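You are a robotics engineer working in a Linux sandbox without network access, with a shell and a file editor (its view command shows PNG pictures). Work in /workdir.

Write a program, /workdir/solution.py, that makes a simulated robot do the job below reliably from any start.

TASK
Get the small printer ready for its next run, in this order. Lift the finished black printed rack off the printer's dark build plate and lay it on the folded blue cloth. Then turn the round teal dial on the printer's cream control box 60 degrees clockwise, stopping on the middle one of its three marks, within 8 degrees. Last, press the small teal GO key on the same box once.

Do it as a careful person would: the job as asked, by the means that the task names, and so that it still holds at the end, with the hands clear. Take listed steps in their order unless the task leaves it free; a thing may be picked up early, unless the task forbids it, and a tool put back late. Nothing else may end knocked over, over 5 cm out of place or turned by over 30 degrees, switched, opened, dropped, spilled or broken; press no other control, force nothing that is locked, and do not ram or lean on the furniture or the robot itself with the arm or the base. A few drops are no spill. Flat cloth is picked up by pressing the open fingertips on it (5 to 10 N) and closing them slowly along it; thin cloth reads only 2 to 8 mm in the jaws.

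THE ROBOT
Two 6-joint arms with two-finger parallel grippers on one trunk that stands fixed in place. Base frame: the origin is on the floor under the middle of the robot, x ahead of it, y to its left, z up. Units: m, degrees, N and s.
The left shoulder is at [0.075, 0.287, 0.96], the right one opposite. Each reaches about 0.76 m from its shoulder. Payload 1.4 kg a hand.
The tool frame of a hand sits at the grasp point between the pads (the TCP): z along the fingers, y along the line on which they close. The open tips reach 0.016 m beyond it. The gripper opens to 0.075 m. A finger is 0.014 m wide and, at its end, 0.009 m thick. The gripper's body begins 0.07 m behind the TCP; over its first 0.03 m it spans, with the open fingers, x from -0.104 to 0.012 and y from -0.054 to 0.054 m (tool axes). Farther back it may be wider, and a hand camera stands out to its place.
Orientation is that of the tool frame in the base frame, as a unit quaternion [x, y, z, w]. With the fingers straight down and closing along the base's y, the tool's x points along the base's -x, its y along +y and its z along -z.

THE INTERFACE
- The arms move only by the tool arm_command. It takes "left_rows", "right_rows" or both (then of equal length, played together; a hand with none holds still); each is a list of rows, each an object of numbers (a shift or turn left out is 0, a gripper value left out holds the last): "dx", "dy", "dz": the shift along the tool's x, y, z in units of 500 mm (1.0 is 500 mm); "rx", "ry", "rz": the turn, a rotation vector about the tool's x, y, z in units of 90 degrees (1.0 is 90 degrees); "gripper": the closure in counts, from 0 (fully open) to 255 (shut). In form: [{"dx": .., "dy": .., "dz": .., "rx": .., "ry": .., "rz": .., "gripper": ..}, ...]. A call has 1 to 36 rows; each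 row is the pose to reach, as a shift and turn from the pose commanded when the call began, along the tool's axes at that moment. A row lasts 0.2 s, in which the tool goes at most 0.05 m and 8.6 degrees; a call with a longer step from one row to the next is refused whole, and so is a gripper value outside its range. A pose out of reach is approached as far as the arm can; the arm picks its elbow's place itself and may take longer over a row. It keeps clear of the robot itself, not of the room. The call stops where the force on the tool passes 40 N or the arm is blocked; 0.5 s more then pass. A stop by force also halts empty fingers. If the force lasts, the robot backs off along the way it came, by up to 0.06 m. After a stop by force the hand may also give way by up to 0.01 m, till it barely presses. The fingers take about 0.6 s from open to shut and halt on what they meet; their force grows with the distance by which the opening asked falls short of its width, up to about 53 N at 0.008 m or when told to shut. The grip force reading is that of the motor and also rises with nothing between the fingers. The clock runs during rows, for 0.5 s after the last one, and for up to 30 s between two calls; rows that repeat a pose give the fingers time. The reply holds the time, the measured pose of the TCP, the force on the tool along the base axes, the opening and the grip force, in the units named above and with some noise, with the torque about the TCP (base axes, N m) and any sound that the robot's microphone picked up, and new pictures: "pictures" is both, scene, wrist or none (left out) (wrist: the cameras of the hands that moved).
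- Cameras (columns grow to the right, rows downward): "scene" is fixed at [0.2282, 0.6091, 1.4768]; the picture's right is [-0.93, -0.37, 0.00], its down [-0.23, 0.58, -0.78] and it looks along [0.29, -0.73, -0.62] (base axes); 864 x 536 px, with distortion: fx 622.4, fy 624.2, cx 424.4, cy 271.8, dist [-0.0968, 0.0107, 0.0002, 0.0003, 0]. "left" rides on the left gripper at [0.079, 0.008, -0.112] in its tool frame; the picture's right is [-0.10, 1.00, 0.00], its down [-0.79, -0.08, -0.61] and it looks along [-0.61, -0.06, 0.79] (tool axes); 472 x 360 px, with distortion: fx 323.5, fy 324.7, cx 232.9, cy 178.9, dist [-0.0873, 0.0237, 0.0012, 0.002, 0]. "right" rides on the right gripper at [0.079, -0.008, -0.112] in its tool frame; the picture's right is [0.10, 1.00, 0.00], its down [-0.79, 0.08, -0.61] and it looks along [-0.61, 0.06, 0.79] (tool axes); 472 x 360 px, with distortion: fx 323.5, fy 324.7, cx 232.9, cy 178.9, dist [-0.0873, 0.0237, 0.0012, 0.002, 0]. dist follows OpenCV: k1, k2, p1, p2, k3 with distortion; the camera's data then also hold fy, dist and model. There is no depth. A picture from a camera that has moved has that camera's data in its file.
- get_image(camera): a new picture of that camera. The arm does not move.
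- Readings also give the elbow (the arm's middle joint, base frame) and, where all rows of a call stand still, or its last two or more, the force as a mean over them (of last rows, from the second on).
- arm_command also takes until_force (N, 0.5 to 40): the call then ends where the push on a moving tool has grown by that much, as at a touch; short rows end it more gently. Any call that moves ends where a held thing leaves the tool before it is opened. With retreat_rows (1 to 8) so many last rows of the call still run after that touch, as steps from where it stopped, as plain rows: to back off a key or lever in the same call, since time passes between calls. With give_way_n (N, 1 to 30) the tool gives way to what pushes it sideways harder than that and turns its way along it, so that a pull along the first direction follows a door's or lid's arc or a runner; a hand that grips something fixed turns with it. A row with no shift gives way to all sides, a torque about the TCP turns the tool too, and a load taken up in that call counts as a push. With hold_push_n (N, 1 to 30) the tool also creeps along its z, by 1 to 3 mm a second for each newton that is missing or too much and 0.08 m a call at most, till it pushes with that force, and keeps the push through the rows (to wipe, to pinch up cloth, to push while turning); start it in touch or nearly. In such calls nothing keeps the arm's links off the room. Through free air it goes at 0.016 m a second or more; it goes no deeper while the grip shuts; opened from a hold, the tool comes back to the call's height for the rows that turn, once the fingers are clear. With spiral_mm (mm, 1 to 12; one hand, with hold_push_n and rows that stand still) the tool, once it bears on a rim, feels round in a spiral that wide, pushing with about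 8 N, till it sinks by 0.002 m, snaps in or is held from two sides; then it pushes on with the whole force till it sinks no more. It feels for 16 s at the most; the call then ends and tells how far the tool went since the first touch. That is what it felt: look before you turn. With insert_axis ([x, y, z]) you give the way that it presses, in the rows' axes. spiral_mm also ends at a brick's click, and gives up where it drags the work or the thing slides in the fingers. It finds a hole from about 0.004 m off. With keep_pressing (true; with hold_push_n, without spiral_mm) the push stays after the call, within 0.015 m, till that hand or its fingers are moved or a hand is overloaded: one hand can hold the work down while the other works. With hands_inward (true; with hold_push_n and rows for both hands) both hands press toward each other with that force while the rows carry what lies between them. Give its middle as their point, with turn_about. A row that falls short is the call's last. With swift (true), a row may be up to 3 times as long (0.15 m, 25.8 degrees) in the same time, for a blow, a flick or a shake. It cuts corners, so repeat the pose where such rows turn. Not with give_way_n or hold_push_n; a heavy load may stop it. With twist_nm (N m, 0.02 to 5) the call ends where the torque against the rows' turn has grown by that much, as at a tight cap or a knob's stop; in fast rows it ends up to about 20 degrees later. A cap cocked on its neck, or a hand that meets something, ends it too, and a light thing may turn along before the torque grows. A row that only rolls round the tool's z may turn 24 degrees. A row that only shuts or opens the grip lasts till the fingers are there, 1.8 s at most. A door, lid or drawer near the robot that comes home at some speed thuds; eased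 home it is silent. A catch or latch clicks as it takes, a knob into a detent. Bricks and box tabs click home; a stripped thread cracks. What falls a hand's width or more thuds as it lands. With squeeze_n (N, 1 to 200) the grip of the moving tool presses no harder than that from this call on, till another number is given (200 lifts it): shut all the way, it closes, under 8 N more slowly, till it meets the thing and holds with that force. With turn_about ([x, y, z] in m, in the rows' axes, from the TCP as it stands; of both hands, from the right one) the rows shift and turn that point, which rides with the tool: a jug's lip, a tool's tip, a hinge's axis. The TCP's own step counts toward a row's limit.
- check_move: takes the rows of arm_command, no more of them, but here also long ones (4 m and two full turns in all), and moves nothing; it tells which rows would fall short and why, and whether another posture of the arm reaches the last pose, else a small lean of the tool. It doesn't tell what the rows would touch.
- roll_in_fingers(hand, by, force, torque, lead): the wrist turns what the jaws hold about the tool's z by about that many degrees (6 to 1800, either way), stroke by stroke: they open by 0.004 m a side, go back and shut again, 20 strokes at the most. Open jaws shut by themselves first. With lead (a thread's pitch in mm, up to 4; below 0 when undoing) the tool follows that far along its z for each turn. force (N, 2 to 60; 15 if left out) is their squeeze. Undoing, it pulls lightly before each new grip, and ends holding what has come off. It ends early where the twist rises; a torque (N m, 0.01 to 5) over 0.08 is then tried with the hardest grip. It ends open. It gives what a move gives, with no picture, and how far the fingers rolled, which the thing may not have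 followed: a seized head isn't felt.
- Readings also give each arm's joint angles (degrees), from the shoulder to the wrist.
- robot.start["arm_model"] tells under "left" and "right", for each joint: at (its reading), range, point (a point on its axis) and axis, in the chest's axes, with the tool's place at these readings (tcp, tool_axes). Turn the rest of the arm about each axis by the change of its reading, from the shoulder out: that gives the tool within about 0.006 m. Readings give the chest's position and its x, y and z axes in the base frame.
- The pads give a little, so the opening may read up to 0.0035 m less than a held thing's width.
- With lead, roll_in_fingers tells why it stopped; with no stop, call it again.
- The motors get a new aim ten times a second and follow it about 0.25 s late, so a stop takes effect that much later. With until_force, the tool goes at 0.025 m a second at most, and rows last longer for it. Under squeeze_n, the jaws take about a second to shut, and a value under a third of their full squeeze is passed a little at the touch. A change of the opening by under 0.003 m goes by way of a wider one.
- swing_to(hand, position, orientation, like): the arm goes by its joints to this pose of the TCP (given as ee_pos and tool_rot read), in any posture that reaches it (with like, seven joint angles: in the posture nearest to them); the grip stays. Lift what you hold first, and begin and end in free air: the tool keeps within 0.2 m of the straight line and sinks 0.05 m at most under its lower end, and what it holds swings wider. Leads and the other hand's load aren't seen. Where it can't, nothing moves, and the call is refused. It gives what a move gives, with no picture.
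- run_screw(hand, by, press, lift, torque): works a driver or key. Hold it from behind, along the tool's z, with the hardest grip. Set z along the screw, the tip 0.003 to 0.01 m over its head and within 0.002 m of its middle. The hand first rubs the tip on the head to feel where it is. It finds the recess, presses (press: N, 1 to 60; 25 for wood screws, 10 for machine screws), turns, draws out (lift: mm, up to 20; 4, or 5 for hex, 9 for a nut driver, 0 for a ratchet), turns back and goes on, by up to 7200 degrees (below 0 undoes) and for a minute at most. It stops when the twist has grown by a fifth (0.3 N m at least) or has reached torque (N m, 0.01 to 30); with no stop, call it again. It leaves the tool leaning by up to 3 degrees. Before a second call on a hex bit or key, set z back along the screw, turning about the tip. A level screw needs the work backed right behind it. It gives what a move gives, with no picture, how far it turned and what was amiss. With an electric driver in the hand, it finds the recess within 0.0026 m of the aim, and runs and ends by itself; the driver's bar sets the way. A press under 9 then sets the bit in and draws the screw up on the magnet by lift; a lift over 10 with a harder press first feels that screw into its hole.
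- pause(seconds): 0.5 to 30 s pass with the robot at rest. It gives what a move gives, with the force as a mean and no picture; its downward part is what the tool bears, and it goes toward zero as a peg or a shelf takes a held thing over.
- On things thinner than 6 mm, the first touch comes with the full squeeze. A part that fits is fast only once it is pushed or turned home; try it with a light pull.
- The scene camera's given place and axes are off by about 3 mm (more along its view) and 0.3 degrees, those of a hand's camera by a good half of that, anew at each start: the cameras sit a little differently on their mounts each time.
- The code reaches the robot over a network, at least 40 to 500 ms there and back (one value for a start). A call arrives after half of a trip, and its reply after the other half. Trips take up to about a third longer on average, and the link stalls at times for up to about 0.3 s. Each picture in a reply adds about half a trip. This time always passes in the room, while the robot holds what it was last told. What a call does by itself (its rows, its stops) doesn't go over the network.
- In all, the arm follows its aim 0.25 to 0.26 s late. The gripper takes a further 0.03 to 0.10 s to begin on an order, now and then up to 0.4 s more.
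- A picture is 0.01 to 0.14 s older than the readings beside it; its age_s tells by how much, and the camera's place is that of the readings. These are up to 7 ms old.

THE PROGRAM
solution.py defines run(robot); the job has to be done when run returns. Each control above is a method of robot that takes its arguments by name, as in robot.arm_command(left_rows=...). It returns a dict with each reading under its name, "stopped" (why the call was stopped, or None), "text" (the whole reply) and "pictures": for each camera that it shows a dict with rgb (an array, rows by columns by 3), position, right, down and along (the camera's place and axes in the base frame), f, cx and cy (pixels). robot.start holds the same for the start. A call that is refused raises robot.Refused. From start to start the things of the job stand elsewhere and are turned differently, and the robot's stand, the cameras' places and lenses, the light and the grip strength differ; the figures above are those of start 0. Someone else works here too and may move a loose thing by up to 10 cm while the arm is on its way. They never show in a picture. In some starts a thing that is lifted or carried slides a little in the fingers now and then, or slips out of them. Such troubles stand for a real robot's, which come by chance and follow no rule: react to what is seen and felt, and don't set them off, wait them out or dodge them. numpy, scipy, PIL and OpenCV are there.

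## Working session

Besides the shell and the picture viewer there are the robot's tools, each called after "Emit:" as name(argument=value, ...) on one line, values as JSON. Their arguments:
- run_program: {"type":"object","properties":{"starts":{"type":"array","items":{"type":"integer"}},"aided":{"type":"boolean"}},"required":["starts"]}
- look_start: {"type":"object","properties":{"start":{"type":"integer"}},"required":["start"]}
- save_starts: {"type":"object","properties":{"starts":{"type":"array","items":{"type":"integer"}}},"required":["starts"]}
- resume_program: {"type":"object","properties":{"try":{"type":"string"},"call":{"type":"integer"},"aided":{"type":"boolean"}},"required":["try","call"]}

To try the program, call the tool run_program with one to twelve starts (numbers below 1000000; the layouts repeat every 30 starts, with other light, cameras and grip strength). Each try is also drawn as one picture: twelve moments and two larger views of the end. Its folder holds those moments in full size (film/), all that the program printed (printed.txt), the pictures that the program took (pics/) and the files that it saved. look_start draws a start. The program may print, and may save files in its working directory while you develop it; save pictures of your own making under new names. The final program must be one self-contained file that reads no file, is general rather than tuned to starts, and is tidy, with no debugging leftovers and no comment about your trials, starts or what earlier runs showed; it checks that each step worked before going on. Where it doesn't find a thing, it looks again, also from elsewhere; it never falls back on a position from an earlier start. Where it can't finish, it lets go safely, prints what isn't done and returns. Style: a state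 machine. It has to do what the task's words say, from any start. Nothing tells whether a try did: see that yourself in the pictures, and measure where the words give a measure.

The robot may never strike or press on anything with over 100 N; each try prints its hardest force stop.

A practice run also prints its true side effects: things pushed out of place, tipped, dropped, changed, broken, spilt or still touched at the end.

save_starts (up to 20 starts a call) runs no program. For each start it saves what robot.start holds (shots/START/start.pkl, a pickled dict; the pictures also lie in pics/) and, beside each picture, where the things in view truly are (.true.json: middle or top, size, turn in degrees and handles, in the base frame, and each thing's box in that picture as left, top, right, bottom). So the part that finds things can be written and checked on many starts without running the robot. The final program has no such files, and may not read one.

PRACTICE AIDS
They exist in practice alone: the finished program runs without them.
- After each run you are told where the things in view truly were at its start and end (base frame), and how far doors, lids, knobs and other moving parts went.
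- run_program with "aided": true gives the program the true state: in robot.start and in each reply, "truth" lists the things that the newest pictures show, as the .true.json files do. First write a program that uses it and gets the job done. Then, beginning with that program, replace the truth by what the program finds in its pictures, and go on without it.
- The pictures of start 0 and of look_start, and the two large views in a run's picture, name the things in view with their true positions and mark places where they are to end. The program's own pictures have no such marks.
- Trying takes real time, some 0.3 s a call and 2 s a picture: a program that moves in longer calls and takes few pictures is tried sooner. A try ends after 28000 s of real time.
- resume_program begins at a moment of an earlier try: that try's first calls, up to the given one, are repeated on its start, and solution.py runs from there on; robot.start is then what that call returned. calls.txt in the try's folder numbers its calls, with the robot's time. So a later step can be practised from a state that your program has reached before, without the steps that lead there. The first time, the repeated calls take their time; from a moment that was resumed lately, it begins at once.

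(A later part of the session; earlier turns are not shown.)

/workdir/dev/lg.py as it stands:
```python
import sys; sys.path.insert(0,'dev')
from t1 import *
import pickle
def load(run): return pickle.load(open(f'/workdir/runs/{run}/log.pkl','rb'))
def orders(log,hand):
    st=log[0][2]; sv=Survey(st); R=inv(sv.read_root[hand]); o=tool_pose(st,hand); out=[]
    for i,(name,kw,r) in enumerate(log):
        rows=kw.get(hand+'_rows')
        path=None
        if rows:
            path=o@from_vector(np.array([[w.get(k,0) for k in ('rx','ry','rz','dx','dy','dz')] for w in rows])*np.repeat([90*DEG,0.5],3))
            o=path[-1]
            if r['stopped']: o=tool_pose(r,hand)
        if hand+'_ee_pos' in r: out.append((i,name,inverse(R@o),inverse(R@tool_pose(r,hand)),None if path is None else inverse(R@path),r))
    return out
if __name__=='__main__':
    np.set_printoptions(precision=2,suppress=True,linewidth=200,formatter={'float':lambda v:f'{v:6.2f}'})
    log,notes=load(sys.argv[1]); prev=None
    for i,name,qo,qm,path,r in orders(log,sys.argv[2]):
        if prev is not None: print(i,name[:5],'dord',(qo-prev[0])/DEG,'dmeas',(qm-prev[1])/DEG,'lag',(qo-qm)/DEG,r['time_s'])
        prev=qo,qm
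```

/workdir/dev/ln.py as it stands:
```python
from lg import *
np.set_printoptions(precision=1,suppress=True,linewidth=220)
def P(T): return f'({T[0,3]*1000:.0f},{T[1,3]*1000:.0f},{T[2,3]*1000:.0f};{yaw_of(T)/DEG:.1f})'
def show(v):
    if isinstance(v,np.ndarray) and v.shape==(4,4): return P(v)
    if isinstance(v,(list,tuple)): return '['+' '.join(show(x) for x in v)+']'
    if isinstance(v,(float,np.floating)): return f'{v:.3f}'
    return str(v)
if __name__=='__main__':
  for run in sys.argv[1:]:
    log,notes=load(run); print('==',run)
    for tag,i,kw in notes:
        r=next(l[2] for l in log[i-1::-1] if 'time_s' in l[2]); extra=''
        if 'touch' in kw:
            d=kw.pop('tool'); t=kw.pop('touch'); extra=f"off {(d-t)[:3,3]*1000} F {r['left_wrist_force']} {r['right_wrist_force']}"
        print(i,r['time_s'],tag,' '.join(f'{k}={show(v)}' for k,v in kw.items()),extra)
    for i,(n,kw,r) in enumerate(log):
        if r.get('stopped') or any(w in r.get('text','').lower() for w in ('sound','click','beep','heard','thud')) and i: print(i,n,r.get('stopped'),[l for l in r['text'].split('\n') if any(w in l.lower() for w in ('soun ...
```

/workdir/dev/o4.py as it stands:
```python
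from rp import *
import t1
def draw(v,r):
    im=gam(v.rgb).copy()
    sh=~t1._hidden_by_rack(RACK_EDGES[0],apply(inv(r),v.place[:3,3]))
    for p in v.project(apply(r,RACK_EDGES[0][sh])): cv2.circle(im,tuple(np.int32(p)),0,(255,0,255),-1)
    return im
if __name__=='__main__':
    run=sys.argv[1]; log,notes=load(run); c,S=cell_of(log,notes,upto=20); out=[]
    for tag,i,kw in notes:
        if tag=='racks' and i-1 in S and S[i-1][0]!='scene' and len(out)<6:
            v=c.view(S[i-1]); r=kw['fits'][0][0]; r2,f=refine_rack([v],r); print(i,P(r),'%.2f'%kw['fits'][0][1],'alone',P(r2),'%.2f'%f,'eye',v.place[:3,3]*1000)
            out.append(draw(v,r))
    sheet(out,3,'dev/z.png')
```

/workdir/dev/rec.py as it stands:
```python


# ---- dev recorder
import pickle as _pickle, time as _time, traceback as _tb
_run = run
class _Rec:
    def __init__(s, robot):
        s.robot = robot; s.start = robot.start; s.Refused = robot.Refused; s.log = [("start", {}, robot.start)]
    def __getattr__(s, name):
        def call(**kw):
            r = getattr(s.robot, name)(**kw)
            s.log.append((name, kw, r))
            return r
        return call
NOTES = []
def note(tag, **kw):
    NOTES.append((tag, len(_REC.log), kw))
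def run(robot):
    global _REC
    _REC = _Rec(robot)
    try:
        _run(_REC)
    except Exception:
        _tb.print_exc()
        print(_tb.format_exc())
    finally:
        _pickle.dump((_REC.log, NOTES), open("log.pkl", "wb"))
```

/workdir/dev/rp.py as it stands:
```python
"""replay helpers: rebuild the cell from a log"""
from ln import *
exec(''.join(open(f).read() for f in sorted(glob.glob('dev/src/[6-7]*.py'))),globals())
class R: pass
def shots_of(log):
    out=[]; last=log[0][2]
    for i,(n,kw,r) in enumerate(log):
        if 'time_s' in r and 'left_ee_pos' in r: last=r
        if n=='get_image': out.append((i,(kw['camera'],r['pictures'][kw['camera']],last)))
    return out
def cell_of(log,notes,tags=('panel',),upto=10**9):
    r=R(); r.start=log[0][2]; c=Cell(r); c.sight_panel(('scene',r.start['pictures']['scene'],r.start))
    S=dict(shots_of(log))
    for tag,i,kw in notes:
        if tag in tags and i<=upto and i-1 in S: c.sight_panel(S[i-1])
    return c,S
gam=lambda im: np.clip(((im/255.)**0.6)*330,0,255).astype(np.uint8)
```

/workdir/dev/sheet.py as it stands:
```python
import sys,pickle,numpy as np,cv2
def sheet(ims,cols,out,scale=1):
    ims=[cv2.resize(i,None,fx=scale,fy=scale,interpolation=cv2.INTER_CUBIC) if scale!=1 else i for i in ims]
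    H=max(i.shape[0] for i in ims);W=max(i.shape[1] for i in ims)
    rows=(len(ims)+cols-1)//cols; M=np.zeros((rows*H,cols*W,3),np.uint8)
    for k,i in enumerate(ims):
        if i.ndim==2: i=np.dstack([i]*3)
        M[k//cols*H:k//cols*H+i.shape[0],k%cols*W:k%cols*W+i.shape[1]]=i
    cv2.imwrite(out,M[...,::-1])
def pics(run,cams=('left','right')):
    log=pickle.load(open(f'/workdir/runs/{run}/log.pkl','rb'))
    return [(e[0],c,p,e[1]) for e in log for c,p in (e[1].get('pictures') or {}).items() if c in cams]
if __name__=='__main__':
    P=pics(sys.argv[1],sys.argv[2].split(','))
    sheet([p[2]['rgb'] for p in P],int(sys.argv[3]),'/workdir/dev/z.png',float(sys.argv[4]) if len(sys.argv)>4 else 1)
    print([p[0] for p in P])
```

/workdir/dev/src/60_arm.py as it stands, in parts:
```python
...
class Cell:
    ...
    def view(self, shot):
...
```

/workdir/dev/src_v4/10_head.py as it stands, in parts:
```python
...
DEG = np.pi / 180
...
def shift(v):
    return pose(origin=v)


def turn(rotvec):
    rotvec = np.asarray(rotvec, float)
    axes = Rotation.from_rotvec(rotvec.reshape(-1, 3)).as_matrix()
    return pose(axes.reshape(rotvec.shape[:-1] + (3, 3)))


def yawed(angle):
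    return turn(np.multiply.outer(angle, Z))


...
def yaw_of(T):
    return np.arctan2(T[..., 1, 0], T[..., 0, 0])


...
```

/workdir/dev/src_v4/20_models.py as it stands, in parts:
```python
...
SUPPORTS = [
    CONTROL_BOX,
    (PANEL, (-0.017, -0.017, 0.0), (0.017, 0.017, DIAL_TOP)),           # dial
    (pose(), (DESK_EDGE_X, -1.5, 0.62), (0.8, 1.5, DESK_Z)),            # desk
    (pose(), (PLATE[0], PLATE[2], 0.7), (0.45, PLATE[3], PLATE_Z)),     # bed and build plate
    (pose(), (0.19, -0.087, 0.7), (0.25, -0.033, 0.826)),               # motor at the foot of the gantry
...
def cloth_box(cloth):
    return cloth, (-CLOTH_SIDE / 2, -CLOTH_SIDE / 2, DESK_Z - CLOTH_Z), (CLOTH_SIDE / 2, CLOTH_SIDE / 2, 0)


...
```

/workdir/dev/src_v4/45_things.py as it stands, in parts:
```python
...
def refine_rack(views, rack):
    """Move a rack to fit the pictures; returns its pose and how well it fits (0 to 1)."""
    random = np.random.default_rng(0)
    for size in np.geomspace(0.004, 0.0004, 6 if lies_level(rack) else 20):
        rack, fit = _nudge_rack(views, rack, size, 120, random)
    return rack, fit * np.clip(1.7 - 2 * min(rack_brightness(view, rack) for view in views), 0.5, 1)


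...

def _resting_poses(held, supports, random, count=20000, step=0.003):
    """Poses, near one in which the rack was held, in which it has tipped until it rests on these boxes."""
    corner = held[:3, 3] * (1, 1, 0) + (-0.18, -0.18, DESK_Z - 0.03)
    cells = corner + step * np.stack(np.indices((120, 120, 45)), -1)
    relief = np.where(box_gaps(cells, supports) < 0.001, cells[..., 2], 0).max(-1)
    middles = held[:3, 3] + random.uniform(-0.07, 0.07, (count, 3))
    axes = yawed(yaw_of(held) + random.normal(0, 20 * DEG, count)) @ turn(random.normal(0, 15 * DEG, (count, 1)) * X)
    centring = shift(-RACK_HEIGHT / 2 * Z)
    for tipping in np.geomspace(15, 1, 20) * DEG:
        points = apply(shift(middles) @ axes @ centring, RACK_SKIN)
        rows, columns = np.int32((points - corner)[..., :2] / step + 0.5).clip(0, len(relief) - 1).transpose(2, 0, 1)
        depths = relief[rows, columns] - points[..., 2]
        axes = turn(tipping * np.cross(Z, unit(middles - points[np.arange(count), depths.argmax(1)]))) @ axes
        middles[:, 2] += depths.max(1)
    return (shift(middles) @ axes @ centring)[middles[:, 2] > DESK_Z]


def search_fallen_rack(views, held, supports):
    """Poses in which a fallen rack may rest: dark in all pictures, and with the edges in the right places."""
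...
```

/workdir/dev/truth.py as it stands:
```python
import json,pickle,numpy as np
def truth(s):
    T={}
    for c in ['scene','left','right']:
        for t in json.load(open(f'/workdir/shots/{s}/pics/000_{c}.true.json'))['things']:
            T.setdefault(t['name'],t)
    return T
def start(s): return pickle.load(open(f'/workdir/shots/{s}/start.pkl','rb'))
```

View /workdir/dev/z.png

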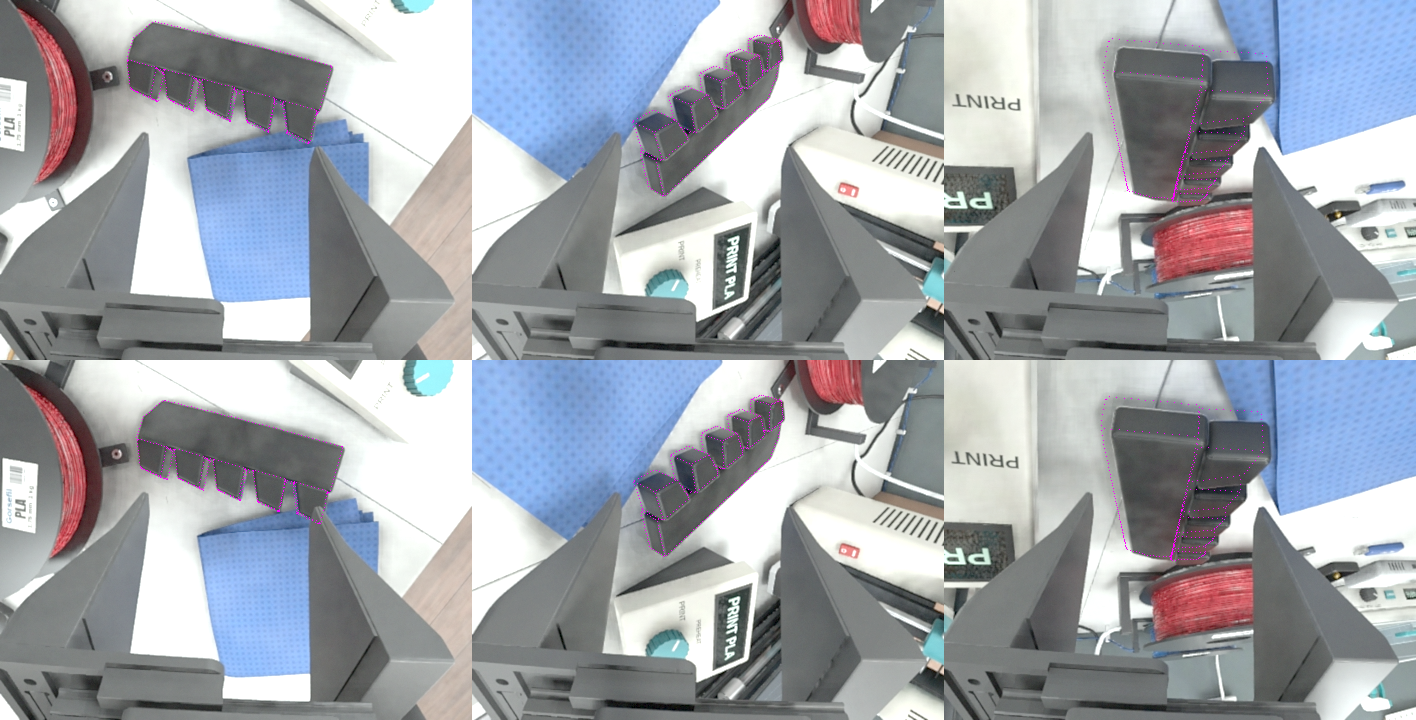

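```bash
cd /workdir; python - <<'E'
import cv2,numpy as np,os
fs=['runs/038_start10/pics/%s'%f for f in sorted(os.listdir('runs/038_start10/pics')) if f.endswith('right.png')]
fs=[f for f in fs if 150<int(f.split('/')[-1][:3])<180]
ims=[cv2.imread(f) for f in fs][:6]
ims=[np.uint8(255*(i/255.)**0.7) for i in ims]
cv2.imwrite('dev/z.png',np.vstack([np.hstack(ims[:3]),np.hstack(ims[3:6])]))
print(fs)
E
python dev/ln.py 038_start10 | cut -c1-260 | head -48
```

```text
['runs/038_start10/pics/151_right.png', 'runs/038_start10/pics/156_right.png', 'runs/038_start10/pics/159_right.png', 'runs/038_start10/pics/163_right.png', 'runs/038_start10/pics/166_right.png', 'runs/038_start10/pics/170_right.png', 'runs/038_start10/pics/178_right.png']
== 038_start10
7 11.2 panel ok=True 
11 22.6 panel ok=True 
14 28.4 panel ok=True 
17 35.0 panel ok=True 
19 37.3 cloth cloth=(2,180,780;45.0) match=0.615 
22 42.9 cloth cloth=(4,184,780;45.0) match=0.897 
24 45.4 racks fits=[[(72,-190,850;-0.0) 0.630] [(-15,-264,850;90.2) 0.282]] 
27 51.9 racks fits=[[(72,-191,850;0.3) 0.759] [(72,-190,850;0.3) 0.758]] 
31 65.8 racks fits=[[(72,-189,850;-0.4) 0.754] [(72,-189,850;-0.4) 0.754]] 
31 65.8 options scores=[1.458] 
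42 91.4 racks fits=[[(72,-187,850;-0.2) 0.652] [(72,-187,850;-0.3) 0.652]] 
42 91.4 hover rack=(72,-189,850;-0.4) seen=(72,-187,850;-0.2) fit=0.652 own=0.642 
45 99.5 down height=0.001 
46 101.6 shut opening=0.062 grip=(-8,-0,16;-180.0) off [ 2.9 -1.3  2.9] F [0.2, 0.1, 0.1] [-2.4, -0.1, 1.2]
48 108.9 inject y=0.085 rack=(98,82,864;6.9) 
51 113.8 trouble text=injected drop 
55 119.0 cloth cloth=(0,188,780;45.0) match=0.038 
58 127.5 cloth cloth=(0,190,780;45.0) match=0.706 
62 138.6 cloth cloth=(-6,196,780;45.0) match=0.870 
64 141.1 racks fits=[[(-52,445,760;44.3) 0.467] [(-15,-264,850;90.2) 0.305]] 
67 150.0 racks fits=[[(-52,445,760;44.2) 0.467] [(93,42,789;-5.2) 0.406]] 
71 178.0 racks fits=[[(96,62,789;-4.7) 0.612] [(96,62,789;-4.9) 0.610]] 
74 200.9 racks fits=[[(98,61,788;-5.3) 0.729] [(81,46,791;-5.1) 0.450]] 
74 200.9 options scores=[-inf -1.017] 
80 233.4 press height=0.010 bearing=0.015 off [ 3.5  0.1 -2.3] F [0.0, 0.8, -0.3] [2.7, 2.6, 4.0]
82 237.4 drawn way=[ 0. 35.  0.] bearing=0.016 off [10.5  3.1 -1.9] F [-0.5, -0.2, 0.0] [5.6, 3.9, 3.5]
86 243.7 cloth cloth=(-6,184,780;45.0) match=0.086 
89 251.4 cloth cloth=(-4,192,780;36.0) match=0.750 
91 253.8 racks fits=[[(-15,-264,850;90.0) 0.301] [(54,-98,850;8.2) 0.232]] 
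94 260.4 racks fits=[[(80,40,824;-20.8) 0.316] [(-15,-264,850;90.0) 0.301]] 
98 281.4 racks fits=[[(-15,-264,850;90.0) 0.301] [(-15,-264,850;90.0) 0.301]] 
101 305.9 racks fits=[[(91,72,796;-1.4) 0.344] [(98,97,803;-1.5) 0.291]] 
104 329.8 racks fits=[[(-21,-200,850;89.9) 0.512] [(90,73,796;-1.6) 0.318]] 
107 354.2 racks fits=[[(91,81,803;-0.5) 0.604] [(91,79,778;-3.2) 0.598]] 
110 379.4 racks fits=[[(144,60,760;178.9) 0.346] [(37,134,760;-136.4) 0.276]] 
110 379.4 trouble text=the rack is not to be seen 
115 399.5 cloth cloth=(-4,190,780;36.0) match=0.654 
118 406.4 cloth cloth=(-4,192,780;39.0) match=0.894 
120 408.8 racks fits=[[(-15,-264,850;90.2) 0.306] [(-15,-188,850;89.8) 0.268]] 
123 415.4 racks fits=[[(83,39,826;-23.9) 0.315] [(82,53,845;-41.7) 0.313]] 
127 435.8 racks fits=[[(-15,-264,850;90.2) 0.306] [(-15,-264,850;90.2) 0.306]] 
130 453.3 racks fits=[[(87,75,792;-0.6) 0.303] [(92,91,793;-1.3) 0.256]] 
133 474.4 racks fits=[[(-21,-203,850;90.0) 0.525] [(101,79,783;-1.8) 0.430]] 
136 493.2 racks fits=[[(92,73,773;-1.9) 0.618] [(91,81,803;-1.1) 0.606]] 
139 514.2 racks fits=[[(46,65,806;-3.4) 0.657] [(80,63,786;-1.7) 0.634]] 
139 514.2 trouble text=the rack is not to be seen 
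144 533.4 cloth cloth=(-2,188,780;45.0) match=0.488 
```

View /workdir/dev/z.png

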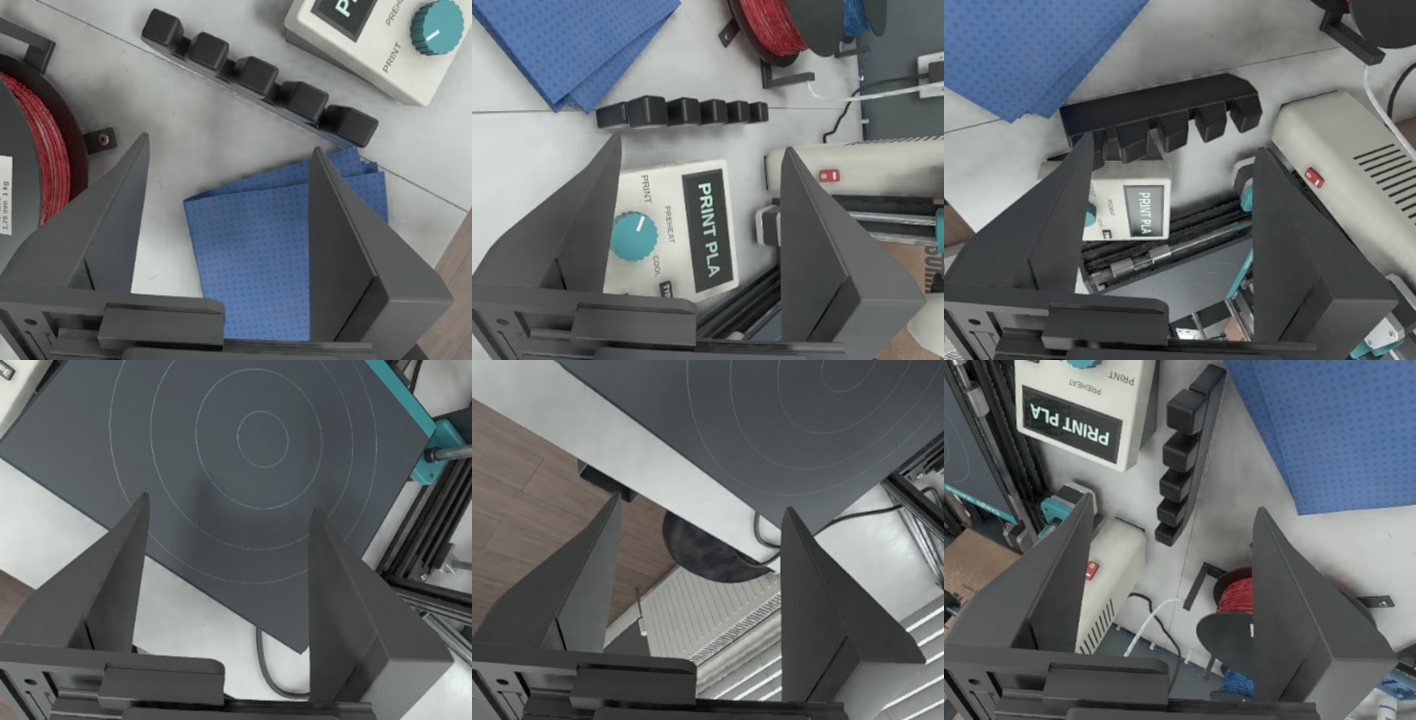

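```bash
cd /workdir; python dev/ln.py 038_start19 | cut -c1-220 | head -64; python - <<'E'
import cv2,numpy as np,os
fs=['runs/038_start19/pics/%s'%f for f in sorted(os.listdir('runs/038_start19/pics')) if f.endswith('right.png') or f.endswith('left.png')]
print([f.split('/')[-1] for f in fs])
fs=fs[-12::2]
ims=[cv2.imread(f) for f in fs][:6]
ims=[np.uint8(255*(i/255.)**0.7) for i in ims]
cv2.imwrite('dev/z.png',np.vstack([np.hstack(ims[:3]),np.hstack(ims[3:6])]))
print(fs)
E
```

```text
== 038_start19
7 12.0 panel ok=True 
11 22.3 panel ok=True 
14 28.0 panel ok=True 
17 33.6 panel ok=True 
19 35.3 cloth cloth=(-24,230,780;36.0) match=0.899 
21 37.2 racks fits=[[(89,-316,850;174.4) 0.552] [(196,-323,850;91.0) 0.175]] 
24 42.4 racks fits=[[(56,-313,850;174.0) 0.634] [(56,-313,850;173.9) 0.634]] 
28 53.1 racks fits=[[(54,-314,850;174.5) 0.710] [(54,-314,850;174.3) 0.709]] 
28 53.1 options scores=[1.369] 
36 67.4 racks fits=[[(57,-313,850;173.8) 0.667] [(-19,-159,850;90.1) 0.345]] 
36 67.4 hover rack=(54,-314,850;174.5) seen=(60,-308,850;177.2) fit=0.961 own=0.961 
38 72.7 down height=-0.001 
39 74.5 shut opening=0.063 grip=(16,-0,13;-0.0) off [ 0.7 -3.5  1.6] F [1.3, 1.6, 1.6] [-0.4, 0.6, 2.6]
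40 77.7 trouble text=the right arm was stopped: stopped in row 7 (right hand): the held thing left the tool; the commanded pose is now the measured one 
44 82.0 cloth cloth=(-24,230,780;36.0) match=0.899 
46 83.8 racks fits=[[(56,-279,850;170.6) 0.446] [(-20,-160,850;90.1) 0.353]] 
49 94.2 racks fits=[[(45,-316,850;172.2) 0.712] [(46,-316,850;171.4) 0.707]] 
53 112.1 racks fits=[[(46,-315,850;171.6) 0.695] [(46,-315,850;171.6) 0.694]] 
53 112.1 options scores=[1.369] 
62 135.7 racks fits=[[(47,-317,850;171.1) 0.642] [(-20,-159,850;90.1) 0.355]] 
62 135.7 hover rack=(46,-315,850;171.6) seen=(42,-315,850;171.9) fit=0.672 own=0.672 
64 143.8 down height=-0.001 
65 145.7 shut opening=0.062 grip=(16,-0,13;-0.0) off [ 1.  -1.4  1.2] F [-0.6, 0.9, 0.3] [-0.7, -1.4, 3.5]
67 152.9 inject y=0.040 rack=(116,35,886;-171.7) 
70 157.1 trouble text=injected drop 
74 161.4 cloth cloth=(-24,230,780;36.0) match=0.899 
76 163.3 racks fits=[[(-113,72,760;-89.4) 0.229] [(-101,37,760;90.1) 0.223]] 
79 174.2 racks fits=[[(105,33,760;87.3) 0.322] [(133,49,760;-89.7) 0.273]] 
83 199.6 racks fits=[[(105,35,760;87.4) 0.224] [(105,35,760;87.5) 0.223]] 
86 217.6 racks fits=[[(106,-110,850;176.3) 0.410] [(89,-102,850;167.3) 0.295]] 
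89 233.9 racks fits=[[(105,-107,850;179.2) 0.535] [(106,-107,850;179.1) 0.535]] 
92 249.6 racks fits=[[(141,100,811;-161.0) 0.321] [(159,114,760;-119.5) 0.313]] 
96 269.5 racks fits=[[(159,114,760;-119.5) 0.615] [(88,47,808;-116.4) 0.360]] 
96 269.5 options scores=[-inf -inf] 
96 269.5 trouble text=the rack is out of reach of both arms 
101 290.2 cloth cloth=(-24,230,780;36.0) match=0.900 
103 292.2 racks fits=[[(108,49,760;90.0) 0.502] [(133,48,760;-89.1) 0.455]] 
106 300.3 racks fits=[[(-19,-242,850;90.3) 0.315] [(97,26,760;80.5) 0.278]] 
110 324.9 racks fits=[[(74,-50,849;-158.1) 0.320] [(-19,-242,850;90.3) 0.315]] 
114 350.5 racks fits=[[(174,65,760;177.2) 0.290] [(184,90,773;177.5) 0.245]] 
117 372.3 racks fits=[[(-20,-252,850;89.7) 0.414] [(183,65,760;177.2) 0.381]] 
120 391.5 racks fits=[[(-20,-252,850;89.7) 0.416] [(-20,-252,850;89.7) 0.414]] 
124 412.0 racks fits=[[(124,98,835;-137.5) 0.486] [(146,-96,760;-0.2) 0.471]] 
124 412.0 trouble text=the rack is not to be seen 
129 428.0 cloth cloth=(-24,230,780;36.0) match=0.899 
131 429.8 racks fits=[[(108,45,760;90.2) 0.522] [(134,38,760;-88.8) 0.458]] 
135 440.9 racks fits=[[(108,32,760;90.7) 0.337] [(97,27,760;79.8) 0.301]] 
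139 459.4 racks fits=[[(156,211,760;-98.4) 0.302] [(78,-47,848;-155.0) 0.285]] 
143 484.4 racks fits=[[(156,210,760;-98.4) 0.360] [(175,65,760;176.9) 0.314]] 
146 503.3 racks fits=[[(-20,-252,850;89.7) 0.413] [(178,65,760;176.9) 0.404]] 
149 522.2 racks fits=[[(-20,-252,850;89.7) 0.413] [(-20,-252,850;89.7) 0.413]] 
153 544.9 racks fits=[[(109,88,824;-145.8) 0.440] [(107,86,826;-145.7) 0.428]] 
153 544.9 trouble text=the rack is not to be seen 
158 567.0 cloth cloth=(-24,230,780;36.0) match=0.899 
160 568.9 racks fits=[[(108,45,760;90.4) 0.514] [(-112,355,760;-90.2) 0.288]] 
164 580.3 racks fits=[[(108,32,760;90.1) 0.345] [(97,28,760;80.2) 0.285]] 
168 599.3 racks fits=[[(70,-29,848;-161.4) 0.195] [(109,41,760;89.7) 0.192]] 
172 624.2 racks fits=[[(162,66,760;177.3) 0.262] [(166,91,796;-178.6) 0.253]] 
175 641.4 racks fits=[[(-21,-253,850;89.5) 0.394] [(174,65,760;177.1) 0.384]] 
178 661.5 racks fits=[[(-20,-253,850;89.6) 0.397] [(-21,-253,850;89.5) 0.394]] 
182 683.2 racks fits=[[(134,-96,760;-0.3) 0.441] [(-20,-253,850;89.6) 0.397]] 
182 683.2 trouble text=the rack is not to be seen 
187 701.2 cloth cloth=(-24,230,780;36.0) match=0.899 
['000_left.png', '000_right.png', '007_right.png', '013_right.png', '017_right.png', '021_right.png', '028_right.png', '034_right.png', '044_right.png', '060_right.png', '065_right.png', '076_right.png', '097_right.png', '102_right.png', '106_right.png', '110_right.png', '114_right.png', '119_right.png', '130_right.png', '135_right.png', '140_right.png', '144_right.png', '148_right.png', '152_right.png', '164_right.png', '169_right.png', '174_right.png', '177_right.png', '181_right.png', '185_right.png', '197_right.png', '202_right.png', '206_right.png', '210_right.png', '213_right.png', '218_right.png', '229_right.png', '233_right.png',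 '238_right.png', '241_right.png', '245_right.png', '249_right.png', '260_right.png', '264_right.png', '269_right.png', '272_right.png', '276_right.png', '280_right.png', '291_right.png', '295_right.png', '300_right.png', '303_right.png', '306_right.png', '311_right.png', '322_right.png', '326_right.png', '330_right.png', '334_right.png', '337_right.png', '341_right.png']
['runs/038_start19/pics/291_right.png', 'runs/038_start19/pics/300_right.png', 'runs/038_start19/pics/306_right.png', 'runs/038_start19/pics/322_right.png', 'runs/038_start19/pics/330_right.png', 'runs/038_start19/pics/337_right.png']
```

View /workdir/dev/z.png

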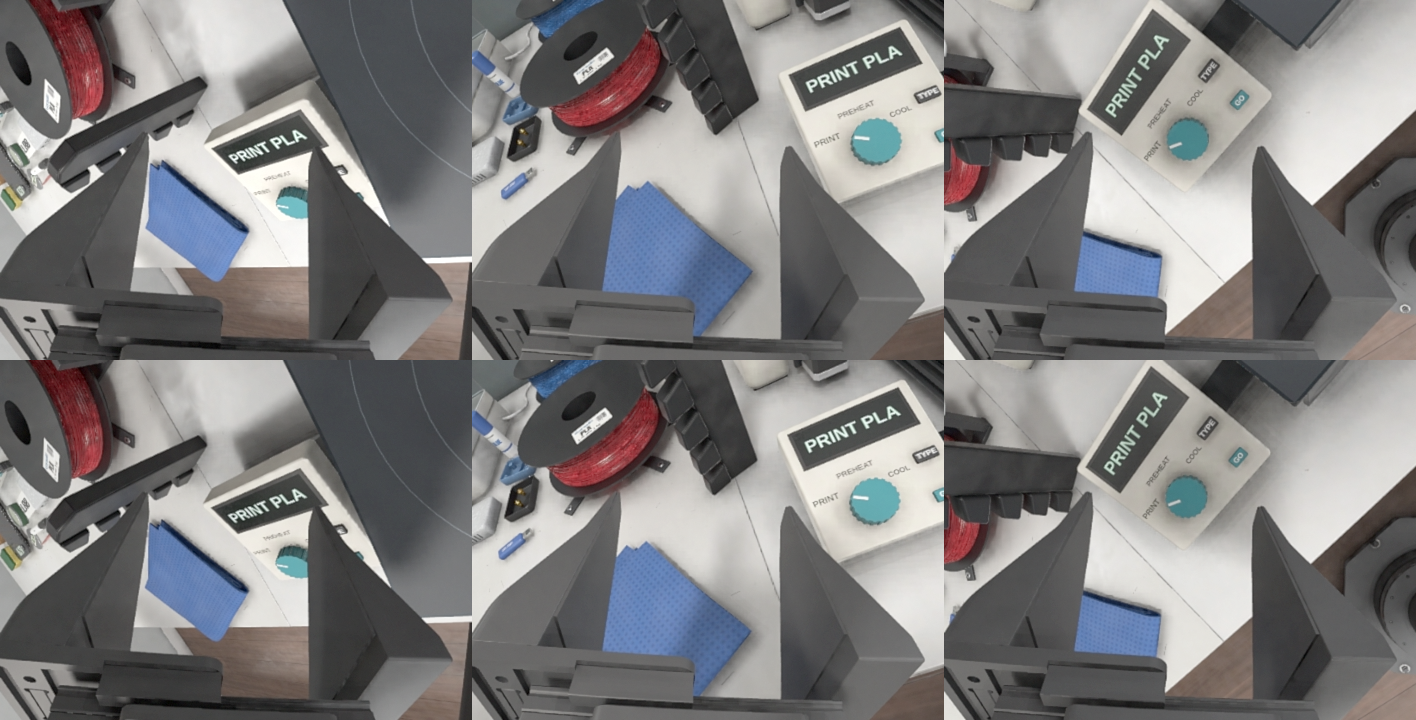

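```bash
cd /workdir; cat dev/mkres.py; echo ----; cat dev/xd.py; echo ----; cat dev/ln.py; echo; sed -n 80,112p runs/038_start10/calls.txt | cut -c1-160; cat dev/t1.py | head -20
```

```text
"""python dev/mkres.py RUN CALL tail.py : solution.py that resumes RUN at CALL with its calibration, runs experiment(job)"""
from rp import *
import base64
run,call,tail=sys.argv[1],int(sys.argv[2]),sys.argv[3]
log,notes=load(run); c,S=cell_of(log,notes,('panel','pointer'),upto=call+1)
st=dict(survey=c.survey.__dict__,order={},cloth=None,rack=None)
for hand in HANDS:
    o=tool_pose(log[0][2],hand)
    for name,kw,r in log[1:call+1]:
        rows=kw.get(hand+'_rows')
        if rows:
            o=o@from_vector(np.array([rows[-1].get(k,0) for k in ('rx','ry','rz','dx','dy','dz')])*np.repeat([90*DEG,0.5],3))
            if r['stopped']: o=tool_pose(r,hand)
    st['order'][hand]=o
for tag,i,kw in notes:
    if i<=call+1:
        if tag=='cloth': st['cloth']=kw['cloth']
        if tag in('hover','laid'): st['rack']=kw['rack']
        if tag=='racks': st['rack']=kw['fits'][0][0]
src=''.join(open(f).read() for f in sorted(glob.glob('dev/src/*.py')))
src+=f'''
import pickle,base64
STATE=pickle.loads(base64.b64decode({base64.b64encode(pickle.dumps(st))!r}))
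def _sv(self,start): self.__dict__.update(STATE['survey'])
Survey.__init__=_sv
def run(robot):
    job=Job(robot)
    for h,a in job.cell.arms.items(): a.order=STATE['order'][h]
    job.cell.cloth,job.cell.rack=STATE['cloth'],STATE['rack']
    np.set_printoptions(precision=1,suppress=True,linewidth=200)
    experiment(job)
'''+open(tail).read()+open('dev/rec.py').read()
open('solution.py','w').write(src)
----

def experiment(job):
    job.dropped_at = shift((0.079,0.113,0.851)) @ yawed(10*DEG) if job.cell.rack is None else job.cell.rack
    job.rack_hint = job.dropped_at[:3,3]
    job.cell.rack=None
    state=job.find_things
    for k in range(14):
        state=job.attempt(state)
        if state==job.turn_dial: break
----
from lg import *
np.set_printoptions(precision=1,suppress=True,linewidth=220)
def P(T): return f'({T[0,3]*1000:.0f},{T[1,3]*1000:.0f},{T[2,3]*1000:.0f};{yaw_of(T)/DEG:.1f})'
def show(v):
    if isinstance(v,np.ndarray) and v.shape==(4,4): return P(v)
    if isinstance(v,(list,tuple)): return '['+' '.join(show(x) for x in v)+']'
    if isinstance(v,(float,np.floating)): return f'{v:.3f}'
    return str(v)
if __name__=='__main__':
  for run in sys.argv[1:]:
    log,notes=load(run); print('==',run)
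    for tag,i,kw in notes:
        r=next(l[2] for l in log[i-1::-1] if 'time_s' in l[2]); extra=''
        if 'touch' in kw:
            d=kw.pop('tool'); t=kw.pop('touch'); extra=f"off {(d-t)[:3,3]*1000} F {r['left_wrist_force']} {r['right_wrist_force']}"
        print(i,r['time_s'],tag,' '.join(f'{k}={show(v)}' for k,v in kw.items()),extra)
    for i,(n,kw,r) in enumerate(log):
        if r.get('stopped') or any(w in r.get('text','').lower() for w in ('sound','click','beep','heard','thud')) and i: print(i,n,r.get('stopped'),[l for l in r['text'].split('\n') if any(w in l.lower() for w in ('sound','click','beep','heard','thud'))])

80 235.4 s arm_command
81 237.4 s arm_command
82 240.0 s arm_command
83 242.2 s arm_command
84 243.7 s pause
85 244.1 s get_image
86 249.9 s arm_command
87 251.4 s pause
88 251.9 s get_image
89 253.8 s pause
90 254.3 s get_image
91 258.9 s arm_command
92 260.4 s pause
93 260.9 s get_image
94 275.5 s arm_command
95 279.9 s arm_command
96 281.4 s pause
97 281.9 s get_image
98 304.4 s arm_command
99 305.9 s pause
100 306.4 s get_image
101 328.3 s arm_command
102 329.8 s pause
103 330.3 s get_image
104 352.7 s arm_command
105 354.2 s pause
106 354.7 s get_image
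107 378.0 s arm_command
108 379.4 s pause
109 380.0 s get_image
110 395.2 s pause
111 396.6 s arm_command
112 398.0 s arm_command
import sys,glob,time; sys.path.insert(0,'dev')
exec(''.join(open(f).read() for f in sorted(glob.glob('dev/src/[1-5]*.py'))))
from truth import *
from sheet import *
np.set_printoptions(precision=1,suppress=True,linewidth=200)
def pframe(s):
    d=truth(s)['small printer dial']; yaw=np.round(np.degrees(np.arctan2(d['axis'][1],d['axis'][0])))
    return shift([*d['pivot'][:2],0])@yawed(yaw*DEG)
if __name__=='__main__':
  for s in range(40):
    st=start(s); sv=Survey(st); out=f'{s}'; t=time.time()
    for name in ('scene','left','right'):
        p=st['pictures'][name]; v=View(p,picture_pose(p))
        if name!='scene':
            for so in hand_solids(0.075): v.hide_solid(apply(inv(sv.read_mount[name]),so))
        res=None; c=search_panel(v)
        for pl in c:
            res=fit_panel(v,pl)
            if res: break
        if res:
```

```bash
cd /workdir; python - <<'E'
import re
p='dev/src/45_things.py'; s=open(p).read()
old="""    axes = yawed(yaw_of(held) + random.normal(0, 20 * DEG, count)) @ turn(random.normal(0, 15 * DEG, (count, 1)) * X)
"""
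new="""    rolls = np.where(random.random(count) < 0.15, 90 * DEG, random.normal(0, 15 * DEG, count))     # some are on edge
    axes = yawed(yaw_of(held) + random.normal(0, 20 * DEG, count)) @ turn(np.outer(rolls, X))
"""
assert old in s
s=s.replace(old,new).replace("count=20000, step=0.003","count=24000, step=0.003")
open(p,'w').write(s)
E
cat > dev/t21.py <<'E'
from o4 import *
import time
run=sys.argv[1]; log,notes=load(run); c,S=cell_of(log,notes,upto=20)
cloth=[kw['cloth'] for t,i,kw in notes if t=='cloth' and i<90][-1]
held=shift((0.098,0.096,0.788))@yawed(-5*DEG)
out=[]
for idx in ((90,93),(90,93,97),(93,97,100),(119,122,126)):
    vs=[c.view(S[i]) for i in idx]; t=time.time()
    rs=search_fallen_rack(vs,held,SUPPORTS+[cloth_box(cloth)])
    fits=sorted([refine_rack(vs,r) for r in rs],key=lambda f:-f[1])
    print(idx,'%.1fs'%(time.time()-t),[(P(r),'roll %.0f'%np.degrees(np.arctan2(r[2,1],r[2,2])),'%.2f'%f) for r,f in fits])
    out+= [draw(v,fits[0][0]) for v in vs[-2:] if v.rgb.shape[0]==360]
sheet(out[:6],3,'dev/z.png')
E
PYTHONPATH=dev python dev/t21.py 038_start10
```

```text
Traceback (most recent call last):
  File "/workdir/dev/t21.py", line 1, in <module>
    from o4 import *
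  File "/workdir/dev/o4.py", line 1, in <module>
    from rp import *
  File "/workdir/dev/rp.py", line 2, in <module>
    from ln import *
  File "/workdir/dev/ln.py", line 1, in <module>
    from lg import *
  File "/workdir/dev/lg.py", line 2, in <module>
    from t1 import *
  File "/workdir/dev/t1.py", line 2, in <module>
    exec(''.join(open(f).read() for f in sorted(glob.glob('dev/src/[1-5]*.py'))))
    ~~~~^^^^^^^^^^^^^^^^^^^^^^^^^^^^^^^^^^^^^^^^^^^^^^^^^^^^^^^^^^^^^^^^^^^^^^^^^
  File "<string>", line 13, in <module>
ModuleNotFoundError: No module named 'cv2'
```

View /workdir/dev/z.png

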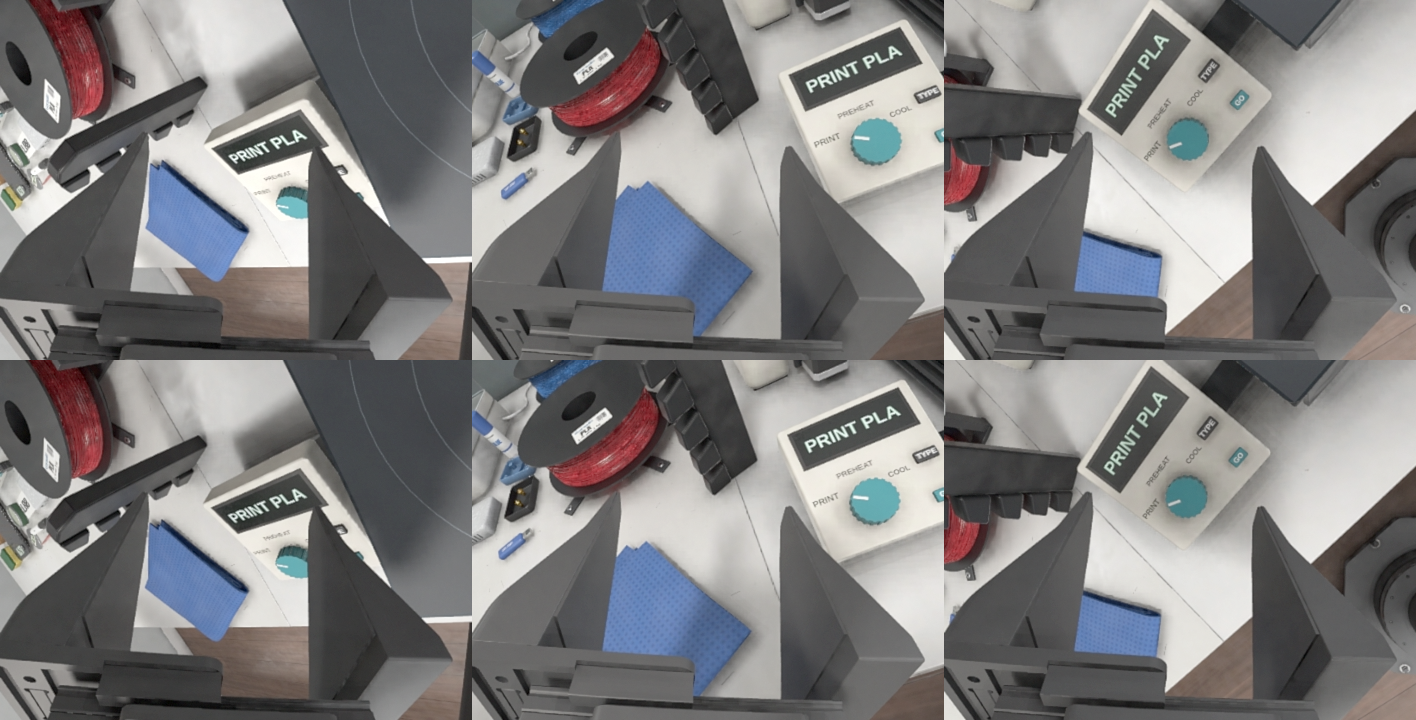

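```bash
cd /workdir; python dev/t21.py 038_start10
```

```text
(90, 93) 17.2s [('(92,85,792;-1.1)', 'roll 83', '0.66'), ('(127,83,792;-1.0)', 'roll 81', '0.45'), ('(91,63,793;-1.9)', 'roll -102', '0.44'), ('(92,63,793;-1.6)', 'roll -102', '0.43')]
(90, 93, 97) 18.9s [('(93,89,792;-1.6)', 'roll 90', '0.61'), ('(91,74,789;-1.4)', 'roll -87', '0.48'), ('(91,73,795;-0.5)', 'roll -87', '0.47'), ('(126,90,792;-1.4)', 'roll 95', '0.45')]
(93, 97, 100) 24.2s [('(92,89,792;-1.4)', 'roll 89', '0.73'), ('(98,72,799;-1.0)', 'roll -87', '0.54'), ('(79,73,800;-0.5)', 'roll -86', '0.48'), ('(119,72,798;-1.2)', 'roll -87', '0.48')]
(119, 122, 126) 18.1s [('(92,89,792;-1.3)', 'roll 90', '0.68'), ('(92,73,793;-0.9)', 'roll -86', '0.48'), ('(110,72,794;-1.0)', 'roll -86', '0.44'), ('(125,72,791;-1.3)', 'roll -86', '0.43')]
```

View /workdir/dev/z.png

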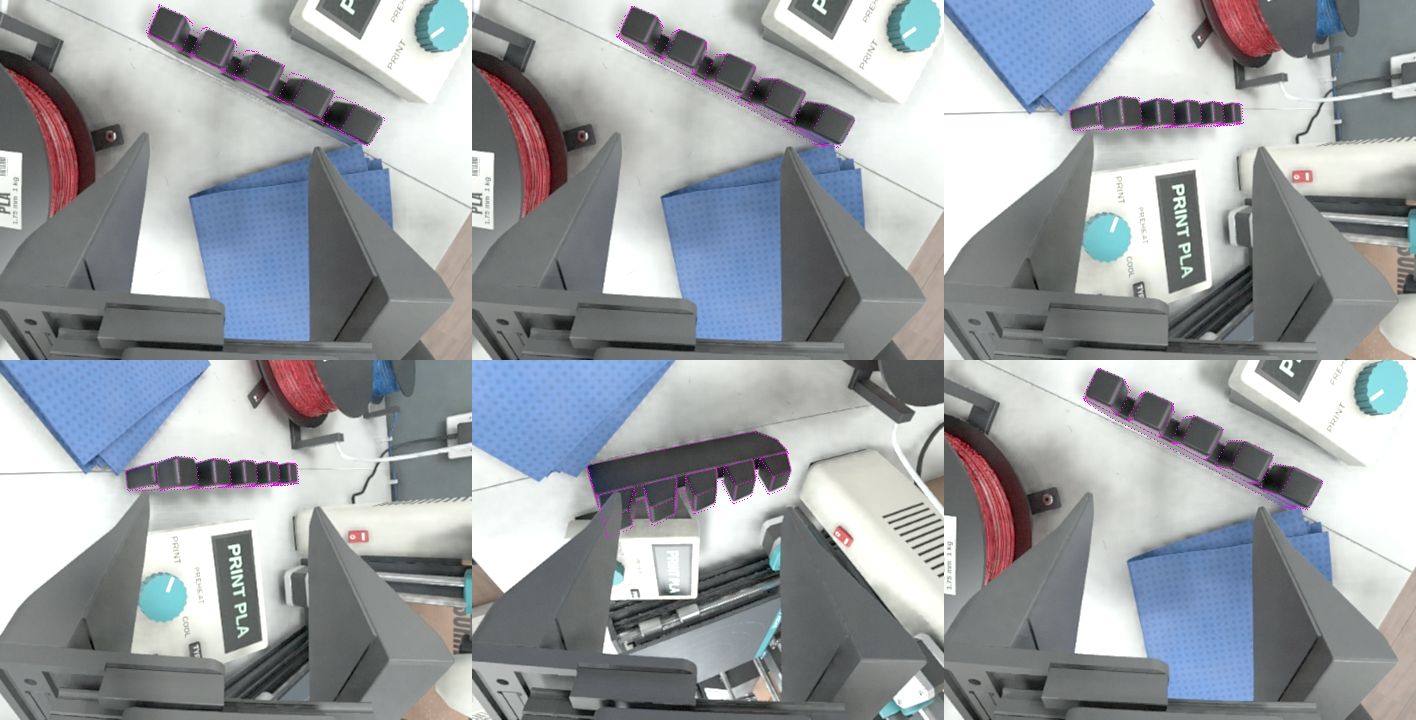

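```bash
cd /workdir; python dev/mkres.py 038_start10 83 dev/xd.py; wc -l solution.py
```

```text
1732 solution.py
```

Emit:
resume_program(try="038_start10", call=83, aided=true)

```text
start 10: the program ran to its end; ended at 702 s after 127 calls; force stops 0; side effects: none; picture: runs/039_start10/film.png
truly, at the start (base frame, m): printed tool rack middle [0.684, -0.134, 0.86], turned 45.0 degrees; folded cleaning cloth middle [0.373, 0.081, 0.77], turned 88.0 degrees; small printer dial middle [0.5, -0.053, 0.803], turned to 0.0 degrees (shut 0.0, open 120.0); go key middle [0.527, -0.094, 0.794], slid to -0.0 (shut 0.0, open 0.002); small printer type key middle [0.549, -0.074, 0.805], slid to -0.0 (shut 0.0, open 0.002); small printer feed tube middle [0.62, 0.087, 1.117]; usb stick middle [0.332, 0.354, 0.764], turned -25.0 degrees; crimson pla spool middle [0.52, 0.308, 0.81], turned -25.0 degrees; nozzle dish middle [0.392, 0.414, 0.767], turned 45.0 degrees
truly, at the end (base frame, m): printed tool rack middle [0.318, 0.057, 0.79], turned 147.0 degrees; folded cleaning cloth middle [0.335, 0.08, 0.77], turned 82.0 degrees; small printer dial middle [0.5, -0.053, 0.803], turned to 0.0 degrees (shut 0.0, open 120.0); go key middle [0.527, -0.094, 0.794], slid to -0.0 (shut 0.0, open 0.002); art brush middle [0.175, 0.501, 0.765], turned -43.0 degrees; marker pen middle [0.18, 0.534, 0.769], turned -48.0 degrees; printed enclosure middle [0.314, 0.484, 0.771], turned -45.0 degrees; printed plaque middle [0.231, 0.564, 0.767], turned -45.0 degrees; dryer dial middle [0.334, 0.563, 0.784], turned to 0.0 degrees (shut 0.0, open 120.0); usb stick middle [0.332, 0.354, 0.764], turned -25.0 degrees; filler tin middle [0.162, 0.636, 0.771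], turned -45.0 degrees; filler tin lid middle [0.094, 0.61, 0.762], turned -20.0 degrees; nozzle dish middle [0.392, 0.414, 0.767], turned 45.0 degrees; dryer lid middle [0.372, 0.712, 0.884], turned to -0.0 degrees (shut 0.0, open 95.0); small printer type key middle [0.549, -0.074, 0.805], slid to -0.0 (shut 0.0, open 0.002); small printer feed tube middle [0.62, 0.087, 1.117]
truly, parts that move: small printer dial turns from 0 (shut) to 120 (open) degrees: 0 at the start, 0 to 0 on the way, 0 at the end; go key slides from 0 (shut) to 2 (open) mm: -0 at the start, -0 to -0 on the way, -0 at the end; small printer type key slides from 0 (shut) to 2 (open) mm: -0 at the start, -0 to -0 on the way, -0 at the end; dryer dial turns from 0 (shut) to 120 (open) degrees: 0 at the start, 0 to 0 on the way, 0 at the end; dryer lid turns from 0 (shut) to 95 (open) degrees: -0 at the start, -0 to -0 on the way, -0 at the end; small printer bed slides from 0 (shut) to 170 (open) mm: 0 at the start, 0 to 0 on the way, 0 at the end; small printer head slides from -15 (shut) to 210 (open) mm: 0 at the start, 0 to 0 on the way, 0 at the end; small printer beam slides from -80 (shut) to 80 (open) mm: 0 at the start, 0 to 0 on the way, 0 at the end
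draw_rack: the fingertips did not come down on the rack
```

```bash
cd /workdir; python dev/ln.py 039_start10 | cut -c1-200
```

```text
== 039_start10
3 237.6 cloth cloth=(0,184,780;45.0) match=0.103 
6 245.8 cloth cloth=(0,190,780;45.0) match=0.751 
8 248.2 racks fits=[[(-17,139,780;-49.3) 0.353] [(-15,-264,850;90.0) 0.296]] 
11 257.0 racks fits=[[(97,76,770;2.7) 0.626] [(97,69,773;2.7) 0.453]] 
15 285.9 racks fits=[[(97,77,770;2.3) 0.662] [(97,76,770;2.3) 0.659]] 
15 285.9 options scores=[-inf -1.012] 
25 336.0 press height=0.001 bearing=0.015 off [  2.7  -0.9 -10.8] F [-0.1, 0.8, -0.7] [-3.2, -2.8, 4.9]
25 336.0 trouble text=the fingertips did not come down on the rack 
30 343.4 cloth cloth=(-4,186,780;45.0) match=0.057 
33 351.2 cloth cloth=(0,194,780;45.0) match=0.715 
37 362.2 cloth cloth=(-8,198,780;39.0) match=0.900 
39 364.7 racks fits=[[(-52,444,760;43.8) 0.468] [(-15,-264,850;90.0) 0.305]] 
42 373.8 racks fits=[[(106,71,760;-0.4) 0.537] [(106,70,760;-0.1) 0.535]] 
46 402.2 racks fits=[[(106,70,760;0.2) 0.618] [(106,69,760;0.0) 0.617]] 
46 402.2 options scores=[-inf -0.676] 
52 446.9 press height=0.012 bearing=0.018 off [ 6.4 -0.4  0.3] F [1.3, 1.1, 0.4] [-1.9, -1.5, 3.9]
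54 450.9 drawn way=[17.5 30.3  0. ] bearing=0.019 off [ 7.6 -2.9  0.4] F [0.3, 0.8, -0.5] [-0.1, -2.3, 2.6]
58 456.8 cloth cloth=(-2,198,780;39.0) match=0.103 
61 464.4 cloth cloth=(-4,198,780;39.0) match=0.852 
63 466.9 racks fits=[[(-15,-264,850;90.2) 0.304] [(54,-98,850;8.1) 0.228]] 
66 475.5 racks fits=[[(125,94,759;-0.2) 0.511] [(125,94,760;-0.3) 0.509]] 
70 503.9 racks fits=[[(125,94,761;-0.2) 0.599] [(125,94,761;-0.4) 0.584]] 
70 503.9 options scores=[-inf 0.187] 
76 547.5 press height=0.011 bearing=0.016 off [ 6.4 -0.2 -0.7] F [0.2, 0.6, 0.4] [-3.2, -1.0, 4.7]
78 551.5 drawn way=[17.5 30.3  0. ] bearing=0.017 off [ 7.7 -1.1 -0.4] F [-0.5, 0.5, 0.0] [-4.7, -5.2, 3.1]
82 557.3 cloth cloth=(-10,200,780;45.0) match=0.080 
85 565.2 cloth cloth=(-8,200,780;45.0) match=0.735 
87 567.7 racks fits=[[(-15,-264,850;90.2) 0.301] [(-50,135,780;130.4) 0.258]] 
90 576.3 racks fits=[[(147,118,760;-2.7) 0.508] [(147,119,760;-2.6) 0.506]] 
94 603.8 racks fits=[[(147,116,760;-2.7) 0.558] [(148,116,760;-2.9) 0.557]] 
94 603.8 options scores=[0.314] 
102 645.9 racks fits=[[(-15,-264,850;90.0) 0.297] [(-15,-191,850;90.0) 0.261]] 
102 645.9 hover rack=(147,116,760;-2.7) seen=(151,117,760;-2.3) fit=0.880 own=0.880 
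105 657.3 down height=0.001 
106 659.4 shut opening=0.063 grip=(-80,0,17;164.0) off [ 2.2 -1.7  3.1] F [0.1, 0.3, -0.7] [-2.5, -2.1, 3.6]
113 670.9 overcloth here=0.738 best=(-28,208,780;39.0) there=0.856 opening=0.063 
117 680.0 overcloth here=0.833 best=(-22,206,780;39.0) there=0.848 opening=0.063 
121 688.7 down height=0.002 opening=0.063 
128 700.6 laid fit=0.881 rack=(-51,207,780;102.1) cloth=(-24,208,780;39.0) 
```

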